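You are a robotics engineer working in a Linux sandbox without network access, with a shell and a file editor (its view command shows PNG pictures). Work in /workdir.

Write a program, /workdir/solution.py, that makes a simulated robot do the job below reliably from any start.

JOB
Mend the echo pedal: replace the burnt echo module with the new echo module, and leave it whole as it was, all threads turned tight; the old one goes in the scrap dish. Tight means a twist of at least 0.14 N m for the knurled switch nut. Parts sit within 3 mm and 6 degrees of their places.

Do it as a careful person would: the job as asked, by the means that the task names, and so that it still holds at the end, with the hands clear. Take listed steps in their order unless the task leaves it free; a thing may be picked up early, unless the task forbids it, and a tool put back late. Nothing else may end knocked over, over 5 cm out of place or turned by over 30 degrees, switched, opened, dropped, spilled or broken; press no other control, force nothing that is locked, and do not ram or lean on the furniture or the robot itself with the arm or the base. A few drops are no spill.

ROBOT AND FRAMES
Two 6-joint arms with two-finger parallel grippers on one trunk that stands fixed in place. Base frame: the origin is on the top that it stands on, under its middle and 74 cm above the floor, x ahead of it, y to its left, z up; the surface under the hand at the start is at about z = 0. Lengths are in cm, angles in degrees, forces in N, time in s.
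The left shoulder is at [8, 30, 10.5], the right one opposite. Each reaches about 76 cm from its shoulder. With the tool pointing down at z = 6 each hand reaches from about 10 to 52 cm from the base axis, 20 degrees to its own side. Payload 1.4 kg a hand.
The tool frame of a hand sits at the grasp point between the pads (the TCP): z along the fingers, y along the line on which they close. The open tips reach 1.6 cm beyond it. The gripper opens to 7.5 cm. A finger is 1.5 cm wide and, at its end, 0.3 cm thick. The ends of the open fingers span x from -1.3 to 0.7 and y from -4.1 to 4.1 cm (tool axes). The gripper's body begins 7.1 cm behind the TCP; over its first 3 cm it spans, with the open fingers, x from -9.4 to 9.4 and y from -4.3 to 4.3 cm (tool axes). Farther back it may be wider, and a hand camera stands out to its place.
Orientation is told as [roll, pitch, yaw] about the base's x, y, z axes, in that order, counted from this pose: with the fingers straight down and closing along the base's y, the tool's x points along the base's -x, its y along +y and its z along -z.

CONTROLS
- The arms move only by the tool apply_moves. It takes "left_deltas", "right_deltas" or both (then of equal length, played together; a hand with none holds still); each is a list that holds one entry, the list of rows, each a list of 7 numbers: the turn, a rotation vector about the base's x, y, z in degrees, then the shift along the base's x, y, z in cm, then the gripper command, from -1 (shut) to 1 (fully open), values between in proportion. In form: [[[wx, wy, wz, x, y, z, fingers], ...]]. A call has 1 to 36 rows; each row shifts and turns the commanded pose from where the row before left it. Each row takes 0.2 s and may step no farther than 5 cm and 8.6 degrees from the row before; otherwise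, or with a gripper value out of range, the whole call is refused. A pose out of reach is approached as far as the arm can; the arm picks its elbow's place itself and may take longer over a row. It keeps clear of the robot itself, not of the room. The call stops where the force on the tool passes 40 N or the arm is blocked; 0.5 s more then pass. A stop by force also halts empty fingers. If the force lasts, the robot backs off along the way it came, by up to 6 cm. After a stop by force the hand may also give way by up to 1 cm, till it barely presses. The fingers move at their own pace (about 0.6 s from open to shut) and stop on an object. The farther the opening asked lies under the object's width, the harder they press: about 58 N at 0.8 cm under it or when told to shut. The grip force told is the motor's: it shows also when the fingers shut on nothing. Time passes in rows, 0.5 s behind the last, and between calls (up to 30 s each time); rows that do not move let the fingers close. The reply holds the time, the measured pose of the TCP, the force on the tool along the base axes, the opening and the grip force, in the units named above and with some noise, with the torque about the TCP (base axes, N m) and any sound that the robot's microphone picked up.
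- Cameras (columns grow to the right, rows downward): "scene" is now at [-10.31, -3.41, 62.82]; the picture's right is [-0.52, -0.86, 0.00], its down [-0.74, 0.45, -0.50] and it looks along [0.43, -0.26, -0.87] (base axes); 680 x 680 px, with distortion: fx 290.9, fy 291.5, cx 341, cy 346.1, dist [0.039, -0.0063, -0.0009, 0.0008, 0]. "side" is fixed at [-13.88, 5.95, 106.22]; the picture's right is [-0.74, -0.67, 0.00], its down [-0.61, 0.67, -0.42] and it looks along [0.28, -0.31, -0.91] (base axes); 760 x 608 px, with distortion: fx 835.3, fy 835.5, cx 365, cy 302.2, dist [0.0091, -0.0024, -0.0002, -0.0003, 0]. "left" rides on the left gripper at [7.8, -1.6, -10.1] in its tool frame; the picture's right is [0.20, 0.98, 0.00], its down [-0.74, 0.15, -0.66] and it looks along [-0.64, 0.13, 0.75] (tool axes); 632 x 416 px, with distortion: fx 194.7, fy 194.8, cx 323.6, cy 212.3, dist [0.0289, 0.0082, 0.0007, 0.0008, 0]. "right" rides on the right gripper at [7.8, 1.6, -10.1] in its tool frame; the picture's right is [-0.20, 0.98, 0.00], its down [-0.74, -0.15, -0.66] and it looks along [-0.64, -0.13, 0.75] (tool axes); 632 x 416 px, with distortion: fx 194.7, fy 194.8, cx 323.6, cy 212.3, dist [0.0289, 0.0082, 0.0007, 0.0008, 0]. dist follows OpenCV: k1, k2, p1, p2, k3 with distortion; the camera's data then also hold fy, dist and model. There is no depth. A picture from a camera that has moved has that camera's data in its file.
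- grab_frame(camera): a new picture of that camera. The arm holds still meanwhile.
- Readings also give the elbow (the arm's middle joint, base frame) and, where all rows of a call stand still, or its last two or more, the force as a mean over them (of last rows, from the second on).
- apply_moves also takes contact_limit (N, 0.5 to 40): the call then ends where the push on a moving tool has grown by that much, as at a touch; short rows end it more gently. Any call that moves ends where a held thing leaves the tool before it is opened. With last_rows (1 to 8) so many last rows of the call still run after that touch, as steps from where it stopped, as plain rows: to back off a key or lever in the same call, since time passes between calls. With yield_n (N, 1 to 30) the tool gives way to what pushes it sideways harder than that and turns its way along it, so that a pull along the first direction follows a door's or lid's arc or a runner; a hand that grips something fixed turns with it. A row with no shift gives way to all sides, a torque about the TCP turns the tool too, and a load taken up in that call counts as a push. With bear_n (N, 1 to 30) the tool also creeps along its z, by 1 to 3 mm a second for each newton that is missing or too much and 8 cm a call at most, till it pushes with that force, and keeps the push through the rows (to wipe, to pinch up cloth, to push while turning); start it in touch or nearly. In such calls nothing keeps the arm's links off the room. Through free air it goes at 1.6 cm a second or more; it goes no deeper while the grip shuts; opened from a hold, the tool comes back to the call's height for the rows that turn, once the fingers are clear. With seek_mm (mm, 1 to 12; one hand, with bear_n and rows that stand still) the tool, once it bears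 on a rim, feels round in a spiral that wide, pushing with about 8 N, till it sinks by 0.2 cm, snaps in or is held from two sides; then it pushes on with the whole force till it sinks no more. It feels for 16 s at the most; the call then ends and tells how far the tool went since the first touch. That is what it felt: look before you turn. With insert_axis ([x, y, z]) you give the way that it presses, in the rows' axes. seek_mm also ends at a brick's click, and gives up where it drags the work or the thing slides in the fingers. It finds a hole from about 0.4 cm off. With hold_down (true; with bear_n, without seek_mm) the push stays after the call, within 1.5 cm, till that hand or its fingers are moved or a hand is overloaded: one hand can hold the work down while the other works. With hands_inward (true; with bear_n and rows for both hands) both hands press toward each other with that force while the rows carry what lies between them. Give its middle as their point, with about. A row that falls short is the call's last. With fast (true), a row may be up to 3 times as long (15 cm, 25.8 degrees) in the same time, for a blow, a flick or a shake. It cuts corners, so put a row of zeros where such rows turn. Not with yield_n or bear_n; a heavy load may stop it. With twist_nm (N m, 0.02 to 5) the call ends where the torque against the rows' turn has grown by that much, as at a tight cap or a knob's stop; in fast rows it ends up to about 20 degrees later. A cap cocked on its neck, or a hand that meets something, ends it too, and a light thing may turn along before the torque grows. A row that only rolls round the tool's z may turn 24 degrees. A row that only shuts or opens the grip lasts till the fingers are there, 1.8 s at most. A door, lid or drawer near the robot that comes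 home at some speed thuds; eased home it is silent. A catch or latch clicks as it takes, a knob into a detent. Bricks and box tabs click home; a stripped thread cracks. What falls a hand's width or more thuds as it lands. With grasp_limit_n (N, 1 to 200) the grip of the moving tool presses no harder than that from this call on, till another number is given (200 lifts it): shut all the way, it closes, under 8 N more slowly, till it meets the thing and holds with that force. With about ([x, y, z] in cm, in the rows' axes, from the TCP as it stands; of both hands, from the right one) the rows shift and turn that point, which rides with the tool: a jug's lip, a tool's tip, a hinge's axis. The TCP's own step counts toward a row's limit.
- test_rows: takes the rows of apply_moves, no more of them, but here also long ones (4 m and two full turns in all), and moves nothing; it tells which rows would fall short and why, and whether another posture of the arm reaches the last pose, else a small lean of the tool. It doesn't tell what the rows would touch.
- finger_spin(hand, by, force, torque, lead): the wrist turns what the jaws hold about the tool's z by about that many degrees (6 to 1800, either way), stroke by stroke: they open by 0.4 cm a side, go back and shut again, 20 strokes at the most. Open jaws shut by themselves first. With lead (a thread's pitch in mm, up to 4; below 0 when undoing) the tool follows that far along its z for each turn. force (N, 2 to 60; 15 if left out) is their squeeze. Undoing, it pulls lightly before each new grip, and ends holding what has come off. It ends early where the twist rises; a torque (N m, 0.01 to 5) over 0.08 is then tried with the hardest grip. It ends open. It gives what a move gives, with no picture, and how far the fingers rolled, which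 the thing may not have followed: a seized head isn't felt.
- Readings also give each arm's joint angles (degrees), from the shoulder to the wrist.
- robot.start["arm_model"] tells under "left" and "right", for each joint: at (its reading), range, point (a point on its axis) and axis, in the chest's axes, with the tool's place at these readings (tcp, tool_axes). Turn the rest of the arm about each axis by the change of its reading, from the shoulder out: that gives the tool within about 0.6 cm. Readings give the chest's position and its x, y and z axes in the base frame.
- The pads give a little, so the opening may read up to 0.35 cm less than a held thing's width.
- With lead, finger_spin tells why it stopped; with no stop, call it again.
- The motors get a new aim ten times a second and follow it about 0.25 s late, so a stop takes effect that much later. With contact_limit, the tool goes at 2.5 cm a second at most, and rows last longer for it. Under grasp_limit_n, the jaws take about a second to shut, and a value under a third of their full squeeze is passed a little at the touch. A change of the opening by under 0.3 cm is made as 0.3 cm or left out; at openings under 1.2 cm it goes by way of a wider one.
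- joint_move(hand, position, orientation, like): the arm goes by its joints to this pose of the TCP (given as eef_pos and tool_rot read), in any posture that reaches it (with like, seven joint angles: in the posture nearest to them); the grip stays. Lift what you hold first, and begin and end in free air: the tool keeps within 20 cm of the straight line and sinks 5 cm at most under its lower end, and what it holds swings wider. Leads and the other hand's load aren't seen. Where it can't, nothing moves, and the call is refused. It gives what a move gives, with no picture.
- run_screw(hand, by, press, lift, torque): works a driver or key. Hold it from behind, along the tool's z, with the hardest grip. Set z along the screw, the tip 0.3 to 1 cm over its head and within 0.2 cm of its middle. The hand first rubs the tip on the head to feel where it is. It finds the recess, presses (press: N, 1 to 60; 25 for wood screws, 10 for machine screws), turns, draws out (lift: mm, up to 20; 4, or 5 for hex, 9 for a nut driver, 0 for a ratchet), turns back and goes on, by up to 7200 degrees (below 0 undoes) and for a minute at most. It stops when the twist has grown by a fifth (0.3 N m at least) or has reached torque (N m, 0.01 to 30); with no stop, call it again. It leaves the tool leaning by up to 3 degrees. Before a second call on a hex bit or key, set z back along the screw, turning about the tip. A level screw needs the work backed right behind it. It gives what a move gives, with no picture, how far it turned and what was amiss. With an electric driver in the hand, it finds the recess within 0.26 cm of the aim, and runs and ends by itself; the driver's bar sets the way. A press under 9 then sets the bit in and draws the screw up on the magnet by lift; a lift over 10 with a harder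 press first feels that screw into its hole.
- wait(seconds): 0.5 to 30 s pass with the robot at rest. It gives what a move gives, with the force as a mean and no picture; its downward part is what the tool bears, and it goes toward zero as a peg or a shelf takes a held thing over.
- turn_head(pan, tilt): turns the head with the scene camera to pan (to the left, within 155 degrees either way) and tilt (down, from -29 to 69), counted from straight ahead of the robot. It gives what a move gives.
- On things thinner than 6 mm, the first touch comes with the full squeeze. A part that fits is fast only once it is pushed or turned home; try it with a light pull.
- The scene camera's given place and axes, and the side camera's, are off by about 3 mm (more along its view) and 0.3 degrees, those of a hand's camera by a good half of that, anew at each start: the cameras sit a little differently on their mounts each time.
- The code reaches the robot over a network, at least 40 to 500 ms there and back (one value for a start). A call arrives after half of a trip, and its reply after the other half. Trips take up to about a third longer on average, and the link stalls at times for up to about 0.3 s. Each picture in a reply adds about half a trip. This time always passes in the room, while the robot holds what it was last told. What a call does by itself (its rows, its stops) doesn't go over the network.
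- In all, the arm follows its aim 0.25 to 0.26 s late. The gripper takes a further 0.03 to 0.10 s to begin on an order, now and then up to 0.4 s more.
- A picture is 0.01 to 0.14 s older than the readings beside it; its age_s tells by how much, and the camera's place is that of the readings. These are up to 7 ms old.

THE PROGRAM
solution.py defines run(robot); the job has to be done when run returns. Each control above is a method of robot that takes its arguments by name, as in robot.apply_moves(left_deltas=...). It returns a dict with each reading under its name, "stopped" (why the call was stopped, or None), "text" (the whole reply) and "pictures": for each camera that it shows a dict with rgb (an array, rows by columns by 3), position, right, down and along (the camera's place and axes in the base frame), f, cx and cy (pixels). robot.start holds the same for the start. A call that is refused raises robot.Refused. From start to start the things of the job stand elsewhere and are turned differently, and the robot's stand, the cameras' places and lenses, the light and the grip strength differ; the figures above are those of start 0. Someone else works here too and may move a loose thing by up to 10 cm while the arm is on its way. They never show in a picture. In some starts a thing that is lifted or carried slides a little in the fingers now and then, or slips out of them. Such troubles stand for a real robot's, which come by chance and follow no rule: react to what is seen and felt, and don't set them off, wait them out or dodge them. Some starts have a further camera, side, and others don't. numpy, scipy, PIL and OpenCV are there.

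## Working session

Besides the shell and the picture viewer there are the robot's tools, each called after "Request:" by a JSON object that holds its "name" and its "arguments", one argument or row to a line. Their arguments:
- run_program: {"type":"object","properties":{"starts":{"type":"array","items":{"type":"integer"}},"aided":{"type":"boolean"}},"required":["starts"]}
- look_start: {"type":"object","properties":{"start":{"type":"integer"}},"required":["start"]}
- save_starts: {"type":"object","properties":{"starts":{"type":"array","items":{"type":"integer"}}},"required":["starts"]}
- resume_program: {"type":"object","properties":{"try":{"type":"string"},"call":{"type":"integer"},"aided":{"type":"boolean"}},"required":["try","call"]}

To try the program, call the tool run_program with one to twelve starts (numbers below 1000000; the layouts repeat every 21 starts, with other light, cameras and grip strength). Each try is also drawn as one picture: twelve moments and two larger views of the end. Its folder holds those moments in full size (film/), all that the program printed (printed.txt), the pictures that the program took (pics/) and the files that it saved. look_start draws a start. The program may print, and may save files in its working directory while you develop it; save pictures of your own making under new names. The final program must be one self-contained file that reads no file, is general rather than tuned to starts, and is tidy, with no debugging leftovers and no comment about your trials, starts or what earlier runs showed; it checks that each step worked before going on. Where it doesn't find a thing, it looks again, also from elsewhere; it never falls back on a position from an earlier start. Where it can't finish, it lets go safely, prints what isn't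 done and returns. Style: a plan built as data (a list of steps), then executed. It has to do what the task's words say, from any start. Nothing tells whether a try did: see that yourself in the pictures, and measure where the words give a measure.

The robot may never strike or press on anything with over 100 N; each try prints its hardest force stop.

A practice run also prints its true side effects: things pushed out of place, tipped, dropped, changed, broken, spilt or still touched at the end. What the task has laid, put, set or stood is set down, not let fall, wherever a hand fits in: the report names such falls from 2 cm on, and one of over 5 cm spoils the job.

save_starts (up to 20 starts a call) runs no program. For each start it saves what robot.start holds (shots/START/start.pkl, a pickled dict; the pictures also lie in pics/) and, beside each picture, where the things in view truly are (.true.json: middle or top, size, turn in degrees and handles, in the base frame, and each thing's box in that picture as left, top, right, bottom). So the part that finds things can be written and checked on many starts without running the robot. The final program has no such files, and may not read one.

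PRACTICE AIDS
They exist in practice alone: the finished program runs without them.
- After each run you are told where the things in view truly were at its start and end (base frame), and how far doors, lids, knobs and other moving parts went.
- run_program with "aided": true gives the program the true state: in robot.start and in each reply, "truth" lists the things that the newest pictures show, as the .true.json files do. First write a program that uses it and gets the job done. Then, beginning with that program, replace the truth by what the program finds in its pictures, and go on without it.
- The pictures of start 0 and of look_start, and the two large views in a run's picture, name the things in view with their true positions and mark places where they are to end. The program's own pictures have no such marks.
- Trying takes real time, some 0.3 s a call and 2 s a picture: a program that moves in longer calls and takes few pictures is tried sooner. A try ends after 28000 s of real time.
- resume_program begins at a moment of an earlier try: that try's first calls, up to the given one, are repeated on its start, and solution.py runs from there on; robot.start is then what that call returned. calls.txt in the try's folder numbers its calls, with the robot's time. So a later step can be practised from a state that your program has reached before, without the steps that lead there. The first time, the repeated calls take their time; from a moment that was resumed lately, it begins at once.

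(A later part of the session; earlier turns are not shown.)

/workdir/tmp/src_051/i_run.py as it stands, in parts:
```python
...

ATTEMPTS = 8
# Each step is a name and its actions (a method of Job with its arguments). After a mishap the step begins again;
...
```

```bash
cd /workdir; cat src/d_things.py; cat src/g_plan.py
```

```text
from c_vis import *

# ---------------------------------------------------------------- the things of the job

KNOB_X, SOCKET_X, SWITCH_X = (-6.21, -3.01, 0.2), 3.1, 6.3
BOARD_Z, COVER_Z, DISH_FLOOR = 1.2, 3.7, 0.4
WOOD = np.array([0.16, -0.36])


def posts():
    """The shafts and the switch's neck, which stand out of the cover."""
    return ([Prism(circle(0.29, (x, 0)), 3.54, 4.71, (0.4, 0, 0.2)) for x in KNOB_X]
            + [Prism(circle(0.57, (SWITCH_X, 0)), 3.46, 4.48, (0.2, 0, 0.3)),
               Prism(circle(0.44, (SWITCH_X, 0)), 4.48, 5.28, (0.4, 0, 0.3))])


def board():
    """The base plate with its circuit board."""
    pieces = [Prism(rounded(15.8, 5.55), 0, 0.72, (0.4, 0, 0), 0.25),
              Prism(rounded(15.04, 4.81), 0.72, BOARD_Z, (0.7, 0, 0), 0.25),
              Prism(rounded(1.72, 1.72, at=(SWITCH_X, 0)), BOARD_Z, 3.46, (0.7, 1, 1)),
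              Prism(rounded(2.68, 3.85, at=(SOCKET_X, 0)), BOARD_Z, 1.74, (0.4, 0.7, 0))]
    for x in KNOB_X:
        pieces += [Prism(circle(0.77, (x, 0)), BOARD_Z, 3.54, (1, 0, 0)),
                   Prism(circle(0.31, (x + 1.21, 1.65)), BOARD_Z, 2.21, (0.3, 0, 0.5))]
        pieces += [Mark([(x + side, -2.1, 1.43), (x + side, -1.3, 1.43)]) for side in (-0.71, 0.71)]
    return pieces


def cover_shape(x, z):
    holes = [loop(circle(0.385, (x + at, 0)), z + 3.1, 0.5) for at in KNOB_X]
    holes.append(loop(circle(0.653, (x + SWITCH_X, 0)), z + 3.1, 0.5))
    return [Prism(rounded(16, 5.81, 0.45, (x, 0)), z, z + 3.1, (1, 0 if z else 0.7, 0.7), 0.25)] + holes


def knob_shape(x, z):
    return [Prism(circle(0.84, (x, 0)), z, z + 1.5)]


def pointer_yaw(view, frame, caution=0.0):
    """By how much a knob's dark pointer is turned from the y axis of its frame (camera axes); 0 if unclear."""
    def pixels(yaws, x, y):
        return view.project(carry(frame @ flat(yaw=yaws), stack(x, y, 1.59)))

    yaws = np.arange(-180.0, 180.0, 2)
    left, band, right = (view.tints(pixels(yaws, x, np.linspace(0.24, 0.62, 9)))[..., 2] for x in (-0.18, 0, 0.18))
    dark = np.median(np.minimum(left, right) - band, 1)
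    yaw = yaws[np.argmax(dark)]
    x, y = np.mgrid[-0.36:0.36:19j, 0.08:0.72:14j]
    x, y = x[np.hypot(x, y) < 0.74], y[np.hypot(x, y) < 0.74]
    shading = np.linalg.qr(stack(1, x, y, x * x, x * y, y * y))[0]
    swings, shifts = np.mgrid[-16:16:129j, -0.15:0.15:61j].reshape(2, -1, 1)
    for _ in range(2):
        middle, ahead, aside = pixels(yaw, (0, 0, 0.1), (0.4, 0.5, 0.4))
        blur = np.hypot(0.09 / dot(aside - middle, unit(ahead - middle)[::-1] * [1, -1]), 0.035)
        bars = np.exp(-0.5 * ((x - shifts + np.radians(swings) * y) / blur) ** 2)
        light = (sample(pixels([yaw], x, y), view.image)[0] ** 2).mean(-1)
        match = -unit(bars - bars @ shading @ shading.T) @ unit(light - light @ shading @ shading.T)
        best = np.argmax(match - 2 * shifts[:, 0] ** 2)
        yaw += swings[best, 0]
    log("pointer", dark.max(), wrap(yaw), 0, match[best])  # dev
    return float(wrap(yaw)) if min(dark.max() - 0.15, match[best] - 0.8) > caution else 0.0


def nut_shape(x, z):
    return [Prism(circle(1.04, (x, 0)), z, z + 0.9, (0.6, 0.3, 0.3)), loop(circle(0.62, (x, 0)), z + 0.9, 0.6)]


def module_shape(x, z):
    return [Prism(rounded(2.2, 3.4, at=(x, 0)), z, z + 1.8, (1, 0.3, 0.7))]


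def dish_shape(x, z):
    return [Prism(rounded(11, 9, at=(x, 0)), z, z + 1.4, (1, 0.7, 1), 0.3)]


def leaflet_shape(x, z):
    corners = [(-21, -9.65, 0), (21, -9.65, 0), (21, 5.5, 26.5), (-21, 5.5, 26.5), (-21, -9.65, 0)]
    return [Mark(np.array(corners) + [x, 0, z], pitch=0.5)]


def blocks_of(shape):
    return [piece.block() for piece in shape if isinstance(piece, Prism)]


class Thing:
    """Something on the table. Its frame has its origin under its middle; tint is its colour against the
    table's, with the leeway for it; it looks the same after a turn by period; heading is its yaw, roughly."""

    def __init__(self, name, build, size, tint=None, period=180):
        self.name, self.shape, self.size = name, build(0, 0), np.array(size, float)
        self.tint, self.period, self.round = tint, period, size[0] == size[1]
        self.blocks = blocks_of(self.shape)
        self.frame, self.heading, self.seated, self.hand, self.pointed = None, None, False, None, False


class Dish(Thing):
    def __init__(self, name, tint):
        super().__init__(name, dish_shape, (11, 9, 1.4), tint)
        self.heading = 0.0
        walls = [rounded(11, 0.4, at=(0, 4.3 * side)) for side in (1, -1)]
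        walls += [rounded(0.4, 9, at=(5.3 * side, 0)) for side in (1, -1)]
        self.blocks = blocks_of([Prism(wall, 0, 1.4) for wall in walls] + [Prism(rounded(11, 9), 0, DISH_FLOOR)])

    def holds(self, frame, margin=0.0):
        if frame is None or self.frame is None:
            return False
        return bool(np.all(np.abs(carry(inv(self.frame), frame[:3, 3])[:2]) < self.size[:2] / 2 - margin))


class Leaflet(Thing):
    def __init__(self):
        super().__init__("leaflet", leaflet_shape, (42, 19.3, 26.5))
        self.blocks = [Block(pose((0, -1.35, 12.5), turn((-29.8, 0, 0))), (21.7, 2.5, 15.3))]


class Part(Thing):
    """A part of the pedal. It is seated, held (its frame is then in the tool's axes) or lies loose.
    seat: its x and z in the pedal; clear: the lift that takes it off its seat; pinch: the height of the
    fingertips over its foot; spans: its widths for the evenly spaced turns of the hand that take it."""

    def __init__(self, name, build, size, tint, period, seat, clear, pinch, spans):
        super().__init__(name, build, size, tint, period)
        self.build, self.seat = build, flat(seat[0], 0, seat[1])
        self.clear, self.entry, self.pinch, self.spans = clear, min(clear, 1.85), pinch, np.array(spans)
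        self.wide, self.pointed = size[0] > 4, build is knob_shape
        self.seated, self.lift, self.fitted = True, 0.0, False
        x, y = (np.linspace(-1, 1, 1 + int(np.ceil(s / 1.6))) * (s / 2 - 0.4) for s in self.size[:2])
        self.beads = stack(*np.meshgrid(x, y, [0.4, self.size[2] - 0.4]), 0.4).reshape(-1, 4)


class Pedal(Thing):
    """The base with the parts that are seated on it."""

    def __init__(self, parts):
        super().__init__("pedal", cover_shape, (16, 5.8, COVER_Z), period=360)
        self.parts, self.posts, self.board = parts, posts(), board()
        self.assemble()

    def assemble(self):
        shut = self.parts["cover"].seated
        self.tint = self.parts["cover"].tint if shut else (-0.65, 0.08, 0.42)
        self.shape = self.posts + (self.board[:1] if shut else self.board)
        self.blocks = blocks_of(self.shape)
        self.shape = self.posts if shut else self.shape
        for part in self.parts.values():
            if part.seated and not (shut and part.seat[2, 3] == BOARD_Z):
                self.shape = self.shape + part.build(part.seat[0, 3], part.seat[2, 3] + part.lift)


def make_parts():
    parts = [Part(f"knob {k + 1}", knob_shape, (1.7, 1.7, 1.55), (-0.15, 0.19, 0.13), 360, (x, 3.8), 0.95, 0.3,
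                  [1.7] * 360) for k, x in enumerate(KNOB_X)]
    parts.append(Part("nut", nut_shape, (2.15, 2.15, 0.9), (-0.15, 0.28, 0.2), 0, (SWITCH_X, COVER_Z), 1.6, 0.22,
                      [2.15] * 360))
    parts.append(Part("cover", cover_shape, (16, 5.8, 3.1), (-0.73, 0.35, 0.38), 360, (0, 0.6), 4.7, 1.3,
                      [5.8] * 2))
    for name, tint in (("burnt module", (0.0, 0.2, 0.2)), ("new module", (0.35, -0.15, 0.3))):
        parts.append(Part(name, module_shape, (2.2, 3.4, 1.8), tint, 180, (SOCKET_X, BOARD_Z), 0.6, 1.02,
                          [3.4, 2.2] * 2))
    parts[-1].seated = False
    return {part.name: part for part in parts}
from f_bench import *

# ---------------------------------------------------------------- choosing poses and ways

IMPOSSIBLE = 30.0
HOLD_FORCE, PUSH_FORCES = 23, (27, 32, 36)
PAD, NUT_OPENING, TURNING_ROOM = 0.6, 3.5, 15.0
TIP_CORNERS = np.array([(x, y, TIP) for x in (0.7, -0.46) for y in (0.27, -0.27)])
BODY_ENDS = np.array([(8.0, 0, -10), (-8.0, 0, -8)])
CHANCE = np.random.default_rng(0)


def crowding(margin, scale):
    """A cost that fades as a margin grows, and is forbidding below zero."""
    return np.where(margin > 0, np.exp(-np.maximum(margin, 0) / scale), IMPOSSIBLE - 3 * margin / scale)


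def minimise(cost, low, high, count=600, rounds=6):
    """The best of random tries within bounds, drawn ever closer round the good ones; and its cost."""
    low, high = np.array(low, float), np.array(high, float)
    tries = CHANCE.uniform(low, high, (2 * count, len(low)))
    costs = cost(*tries.T)
    for k in range(rounds):
        best = np.argsort(costs)[:max(count // (8 << k), 4)]
        fresh = tries[CHANCE.choice(best, count // 2)]
        fresh = np.clip(fresh + CHANCE.normal(0, 0.1 * 0.65 ** k, fresh.shape) * (high - low), low, high)
        tries, costs = np.vstack([tries[best], fresh]), np.r_[costs[best], cost(*fresh.T)]
    return tries[np.argmin(costs)], costs.min()


def grasp_of(part, yaw, pitch, along=0.0):
    """The tool's pose in a part's axes, and the width that it shuts on."""
    choice = np.round(np.asarray(yaw) / 360 * len(part.spans)).astype(int) % len(part.spans)
    tool = pose(rotation=turn(stack(0, pitch, 0)) @ DOWN) @ pose((0, 0, PAD - TIP))
    height = part.pinch - carry(tool, TIP_CORNERS)[..., 2].min(-1)
    return flat(along, 0, height, choice * 360 / len(part.spans)) @ tool, part.spans[choice]


def fingertip_on(x, y, z, lean_x, lean_y, spin):
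    """The pose at which the shut fingers touch a level surface at a point."""
    tool = tool_at(stack(0, 0, 0, lean_x, lean_y, spin))
    corners = carry(tool, TIP_CORNERS)
    middle = corners.mean(-2)
    return flat(x - middle[..., 0], y - middle[..., 1], z - corners[..., 2].min(-1)) @ tool


def opening_for(part, span):
    return np.minimum(span + (1.7 if part.wide else 0.9), 7.5)


class Planner:
    def __init__(self, bench):
        self.bench, self.rig, self.pedal = bench, bench.rig, bench.pedal

    def strain(self, hand, tools, width, without=()):
        """A cost for the nearness of joint stops, of things and of snags at each of the poses."""
        room = self.bench.room(hand.link.beads(tools, width), without)
        slim, bulky = room[..., :SLIM_BEADS], room[..., SLIM_BEADS:]
        from_snags = [norm(carry(tools, BODY_ENDS) - carry(snag, BODY_ENDS), -1).mean(-1) for snag in hand.snags]
        return (2 * crowding(hand.link.freedom(hand.aim(tools)) - 4, 6) + 2 * crowding(bulky.min(-1) - 0.5, 0.7)
                + crowding(slim.min(-1), 0.05) + 0.3 * np.exp(-slim.clip(0) / 0.15).sum(-1)
                + sum(3 * np.exp(-(distance / 6) ** 2) for distance in from_snags))

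    def best_hand(self, cost, low, high, count=200, rounds=4):
        """The hand and the numbers that suit a cost best; no hand if nothing does."""
        options = [(*minimise(lambda *a: cost(hand, *a), low, high, count, rounds), hand) for hand in self.rig.hands]
        choice, value, hand = min(options, key=lambda option: option[1])
        log("best", hand.side, choice, value)  # dev
        return (hand if value < IMPOSSIBLE else None), choice

    def grasp_strain(self, hand, part, frames, yaw, pitch, along):
        grasp, span = grasp_of(part, yaw, pitch, along)
        cost = (pitch / 22) ** 2 + (along / 4) ** 2
        for frame in frames:
            cost = cost + self.strain(hand, frame @ grasp, opening_for(part, span), [part])
            cost = cost + crowding(hand.link.freedom(hand.aim(raised(frame @ grasp, 3 + part.clear))) - 4, 4)
        return cost

    def grasp(self, part, frames):
        """The hand, grasp and span that suit a part at all of these frames, or None."""
        limits = np.array([180, 35, max(part.size[0] / 2 - 4.5, 0)])
        hand, choice = self.best_hand(lambda hand, *a: self.grasp_strain(hand, part, frames, *a), -limits, limits)
        return hand and (hand, *grasp_of(part, *choice))

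    def lifting(self, part):
        """The same for taking a part from where it is to some vacant place."""
        frame, reach = self.bench.frame_of(part), max(part.size[0] / 2 - 4.5, 0)
        places, costs = self.vacancies(part, frame)

        def cost(hand, rank, *grasp):
            return self.grasp_strain(hand, part, [frame, places[rank.astype(int)]], *grasp) + costs[rank.astype(int)]

        hand, choice = self.best_hand(cost, (0, -180, -35, -reach), (len(costs) - 1, 180, 35, reach), 800)
        return hand and (hand, *grasp_of(part, *choice[1:]))

    def hold_strain(self, holder, tools, width, x, y, lean_x, lean_y, spin):
        """The same cost for a hand that holds the pedal down while the other passes through tools."""
        top = COVER_Z if self.bench.parts["cover"].seated else BOARD_Z
        hold = self.bench.frame_of(self.pedal) @ fingertip_on(x, y, top, lean_x, lean_y, spin)
        worker = self.rig.other(holder)
        aim = holder.aim(hold)
        leads = [holder.link.lead_for(aim, share * HOLD_FORCE) for share in (1.0, 0.65, 0.3)]
        body = holder.link.hull(hold, 0.0)[:, 6:]
        commands = np.concatenate([holder.link.hull(tool, 0.0)[:, 6:] for tool in (aim, leads[0])], 1)
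        apart = np.min([np.minimum(bead_gap(body, worker.link.hull(tool, width)) - 0.8,
                                   bead_gap(commands, worker.link.hull(worker.aim(tool), width)))
                        for tool in tools], 0)
        freedom = np.min([holder.link.freedom(tool) for tool in [holder.aim(raised(hold, 4)), *leads]], 0)
        return (self.strain(holder, raised(hold, 0.45), 0.3) + 5 * crowding(apart, 0.9) + 2 * crowding(freedom - 4, 5)
                + (np.hypot(lean_x, lean_y) / 35) ** 4 + (y / 2) ** 4), hold

    def pair(self, cost, low, high):
        """The worker and the numbers that suit a cost of both hands best."""
        low, high = [*low, -7.1, -1.9, -45, -45, -180], [*high, 7.1, 1.9, 45, 45, 180]
        for count in (600, 2000):
            hand, choice = self.best_hand(lambda *a: cost(*a)[0], low, high, count, 8)
            if hand:
                return hand, choice[:-5], inv(self.bench.frame_of(self.pedal)) @ cost(hand, *choice[:, None])[1][0]
        raise Trouble("no way to bring both hands to the pedal")

    def pull(self, part):
        """The worker, its grasp and span, and the other hand's pose on the pedal, for pulling a part off."""
        frame, at = self.bench.frame_of(part), part.seat[0, 3]

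        def cost(hand, yaw, pitch, x, y, *lean):
            grasp, span = grasp_of(part, yaw, pitch)
            tools = [raised(frame @ grasp, height) for height in (0, 4)]
            strain, hold = self.hold_strain(self.rig.other(hand), tools, opening_for(part, span), x, y, *lean)
            lever = np.max([(8 - at) / (8 - x), (8 + at) / (8 + x), 2.8 / (2.8 - np.abs(y))], 0)
            return strain + self.grasp_strain(hand, part, [frame], yaw, pitch, 0.0) + 1.2 * lever ** 2, hold

        hand, choice, hold = self.pair(cost, (-180, -35), (180, 35))
        return hand, *grasp_of(part, *choice), hold

    def screwing(self, nut):
        """The worker, the least and most yaw of its strokes, and the other hand's pose on the pedal."""
        frame = pose((self.bench.frame_of(self.pedal) @ nut.seat)[:3, 3])

        def cost(hand, middle, sweep, *holding):
            yaws = np.linspace(middle - sweep / 2, middle + sweep / 2, 9)
            tools = [frame @ grasp_of(nut, yaw, 0.0)[0] for yaw in yaws]
            lifted = [raised(tool, 3.5) for tool in tools[::2]]
            strain, hold = self.hold_strain(self.rig.other(hand), tools[::2] + lifted, NUT_OPENING, *holding)
            rolls = [hand.link.posture(tool)["q"][:, 5] for tool in (tools[0], tools[-1])]
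            strain += 1.5 * np.max([self.strain(hand, raised(tool, 0.3), NUT_OPENING, [nut]) for tool in tools], 0)
            strain += IMPOSSIBLE * (np.abs(np.abs(rolls[1] - rolls[0]) - sweep) > 30)
            return strain + 500 / sweep + (holding[0] / 6) ** 2, hold

        hand, (middle, sweep), hold = self.pair(cost, (-180, 40), (180, 160))
        return hand, middle - sweep / 2, middle + sweep / 2, hold

    def roomier(self):
        """A place near by for the pedal if its nut is too near a shoulder for the wrist to turn it; else None."""
        def leeway(frames):
            nuts = (frames @ self.bench.parts["nut"].seat)[..., :2, 3]
            return np.min([norm(nuts - hand.link.base[:2], -1) for hand in self.rig.hands], 0)

        frame, angles = self.bench.frame_of(self.pedal), np.radians(np.arange(0, 360, 10))
        if leeway(frame) > TURNING_ROOM - 1:
            return None
        length = min(TURNING_ROOM - leeway(frame), 3.0)
        frames = flat(length * np.cos(angles), length * np.sin(angles)) @ frame
        own = [self.pedal, *(part for part in self.bench.parts.values() if part.seated)]
        room = self.bench.room(placed(raised(frames, 1.0), self.bench.parts["cover"].beads), own).min(-1)
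        return frames[np.argmax(leeway(frames) - crowding(room - 0.3, 0.3))]

    def pushing(self, part):
        """The hand, and its pose in the pedal's axes, for pushing on the top of a seated part."""
        def push(*lean):
            return fingertip_on(part.seat[0, 3], 0, part.seat[2, 3] + part.size[2], *lean)

        def cost(hand, *lean):
            tools = self.bench.frame_of(self.pedal) @ push(*lean)
            aims = hand.aim(raised(tools, 4)), hand.link.lead_for(hand.aim(tools), PUSH_FORCES[1])
            return (self.strain(hand, raised(tools, 0.1), 0.3, [part]) + (np.hypot(*lean[:2]) / 12) ** 2
                    + sum(crowding(hand.link.freedom(aim) - 4, 4) for aim in aims))

        hand, lean = self.best_hand(cost, (-35, -35, -180), (35, 35, 180))
        if hand is None:
            raise Trouble(f"no hand can push on the {part.name}")
        return hand, push(*lean)

    def viewpoint(self, hand, thing, width, liking):
        """A pose from which a hand's camera sees a thing from near by. liking: a further cost of the tool's
        poses and the camera's places in the thing's axes."""
        frame = self.bench.frame_of(thing)
        corners = carry(frame, stack(*np.meshgrid([-3, -1, 1, 3], [-3, 3], [1, 9])).reshape(-1, 3) * thing.size / 6)
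        fingers = [(solid, inv(hand.mount), 0.3) for solid in gripper(width)]

        def cost(*numbers):
            tools = flat(*frame[:2, 3]) @ tool_at(stack(*numbers))
            points = carry(inv(tools @ hand.mount), corners)
            seen = unhidden(points.reshape(-1, 3), fingers).reshape(points.shape[:2])
            seen &= np.all(np.abs(points[..., :2]) < points[..., 2:] * [1.35, 0.9], -1)
            return (8 * (1 - seen.mean(1)) + norm(points, -1).mean(1) / 4 + self.strain(hand, raised(tools, -1), width)
                    + liking(tools, (inv(frame) @ tools @ hand.mount)[:, :3, 3]))

        choice, value = minimise(cost, (-22, -22, 4, -40, -40, -180), (22, 22, 14, 40, 40, 180), 500, 8)
        log("viewpoint", hand.side, choice, value)  # dev
        if value > IMPOSSIBLE:
            raise Trouble(f"the {hand.side} hand cannot get a view of the {thing.name}")
        return flat(*frame[:2, 3]) @ tool_at(choice)

    def overlook(self, hand, thing, roll):
        """A view from well above, with the wrist near a roll."""
        def liking(tools, eyes):
            room = self.bench.room(hand.link.beads(tools, 4.5)).min(-1)
            turned = stack(hand.link.posture(tools)["q"][:, 5] - roll, tilt_of(tools @ pose(rotation=DOWN))) / 20
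            aside = norm(tools[:, :2, 3] - self.bench.frame_of(thing)[:2, 3], 1)
            return dot(turned, turned) + aside / 5 + crowding(room - 3.0, 0.3)

        return self.viewpoint(hand, thing, 4.5, liking)

    def free_room(self, part):
        """For each cell, the distance to the nearest place that is not known to be bare table."""
        points = stack(*np.moveaxis(GRID[::2, ::2], -1, 0), 0.5, 0)
        taken = self.bench.room(points, [part]) < 0.25
        wood = cv2.morphologyEx(self.bench.wood.astype(np.uint8), cv2.MORPH_CLOSE, np.ones((5, 5), np.uint8))
        return distances(taken.repeat(2, 0).repeat(2, 1) | (wood == 0))

    def vacancies(self, part, next_place):
        """Frames for a part on bare table near where it goes next, the best ones first, and their costs."""
        x, y, yaw = CHANCE.uniform((7, -55, -180), (38, 55, 180), (40000, 3)).T
        frames = flat(x, y, 0, yaw)
        room = self.free_room(part)[cells(carry(frames, part.beads[::2, :3]))].min(-1) - (1.4 if part.wide else 2.1)
        costs = (3 * crowding(room, 0.8) + norm(frames[:, :2, 3] - next_place[:2, 3], 1) / 8
                 + (wrap(yaw - yaw_of(next_place), part.period or 1) / 90) ** 2)
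        best = np.argsort(costs)[:np.clip(np.sum(room > 0), 1, 2500)]
        return frames[best], costs[best]

    def place(self, part, frames, costs):
        """The one of some frames with their costs at which a held part is best set down, or None."""
        hand, tools = part.hand, frames @ inv(part.frame)
        costs = (costs + self.strain(hand, raised(tools, 0.1), opening_for(part, hand.width))
                 + crowding(hand.link.freedom(hand.aim(raised(tools, 4))) - 4, 4))
        log("place", part.name, frames[np.argmin(costs), :2, 3], yaw_of(frames[np.argmin(costs)]), costs.min(), np.sum(costs < IMPOSSIBLE))  # dev
        return frames[np.argmin(costs)] if costs.min() < IMPOSSIBLE else None

    def parking(self, part, next_place):
        return self.place(part, *self.vacancies(part, next_place))

    def in_dish(self, part, dish):
        x, y, yaw = CHANCE.uniform(-1, 1, (3, 2000)) * [[2.2], [1.2], [180]]
        return self.place(part, dish.frame @ flat(x, y, DISH_FLOOR, yaw), (x / 2) ** 2 + (y / 1.5) ** 2)

    def route(self, hand, goal, width):
        """Corners of a way through free air to a goal, and by how much it lacks the wanted margins."""
        start, end, other = hand.link.coordinates(hand.tool), hand.link.coordinates(goal), self.rig.other(hand)
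        arm, hull = other.beads()[10:], other.link.hull(other.sent, other.width)[10:]
        scale = np.array([1, 1, 1, 0.15, 0.15, 0.12])
        steps = int(np.clip(norm((end - start) * scale) / 2.5, 5, 22))

        def corners(height, x, y, share):
            first, last = (stack(*point[:2], np.maximum(point[2], height), *point[3:]) for point in (start, end))
            middle = (first + last) / 2 + stack(x, y, 0, *np.outer(end[3:] - start[3:], share))
            return np.stack(np.broadcast_arrays(start, first, middle, last, end), 1)

        def margins(points):
            tools = tool_at(points)
            beads, aims = hand.beads(tools, width), hand.aim(tools)
            apart = np.minimum(bead_gap(beads[..., 10:, :], arm), bead_gap(hand.link.hull(aims, width), hull))
            return stack(self.bench.room(beads).min(-1), apart / 2, hand.link.freedom(aims) / 4)

        at_ends = margins(np.array([start, end]))

        def cost(*numbers):
            way = corners(*numbers)
            points = np.concatenate([np.linspace(way[:, k], way[:, k + 1], count + 1, axis=1)[:, 1:]
                                     for k, count in enumerate((2, steps, steps, 2))], 1)
            wanted = np.minimum(*(margin + 0.15 * norm((points - point) * scale, -1)[..., None] - 0.15
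                                  for margin, point in zip(at_ends, (start, end))))
            had = margins(points)
            lack, pinch = ((np.minimum(wanted, most) - had).max((1, 2)).clip(0) for most in (1.3, (1.3, 1.9, 3.0)))
            length = norm(np.diff(way, axis=1) * scale, -1).sum(1)
            return 36 * lack + 4 * pinch + length / 30 + way[:, 2, 2] * (0.3 if hand.part else 0.02), lack, pinch

        heights = np.arange(min(start[2], end[2]), 18.5, 1.0)
        numbers = stack(heights, 0, 0, 0)
        costs, lack, pinch = cost(*numbers.T)
        choice = numbers[np.argmin(costs)]
        if (lack + pinch / 4)[np.argmin(costs)] > 0.1:
            detour, value = minimise(lambda *a: cost(*a)[0], (heights[0], -18, -18, -0.5), (18, 18, 18, 0.5), 60, 4)
            choice = detour if value < costs.min() else choice
        log("route", hand.side, choice, np.ravel(cost(*choice[:, None])[1:]))  # dev
        return tool_at(corners(*choice[:, None])[0, 1:]), cost(*choice[:, None])[1][0]
```

```bash
cd /workdir; sed -i 's/^ATTEMPTS = 8/ATTEMPTS = 10/' src/i_run.py; python dev/build.py; python -c "import solution; print('ok')"; grep -n "# dev\|log(\|truth(\|trace(\|open(" solution.py | head; wc -l solution.py; cp solution.py tmp/solution_053.py; rm -rf tmp/src_053; cp -r src tmp/src_053; head -30 solution.py
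```

```text
2152 lines
ok
292:        red, green, blue = np.moveaxis(np.log(sample(pixels, self.smooth(0.6)) ** 2 - 0.016), -1, 0)
1085:        for label in [k + 1 for k in np.argsort(np.abs(np.log(shares)))[:4] if 0.3 < shares[k] < 3.5]:
2151 solution.py
"""Mends the echo pedal: takes it apart, swaps the echo module and puts it together again.

The things are found by fitting their edges in the pictures. The same fits tell the errors of the arms' joints,
so that a hand is led by what its camera sees. PLAN, at the end, lists the steps; each one checks its result.
"""
import re
from contextlib import suppress

import cv2
import numpy as np
from scipy.spatial import ConvexHull
from scipy.spatial.transform import Rotation

# ---------------------------------------------------------------- poses (4 x 4, cm and degrees)

DOWN = np.diag([-1.0, 1.0, -1.0])
UP = np.array([0.0, 0.0, 1.0])


class Trouble(Exception):
    """A step did not work as meant."""


class NoWay(Trouble):
    """A hand cannot get through to where it should go."""


def norm(vector, axis=None):
    return np.linalg.norm(vector, axis=axis)
```

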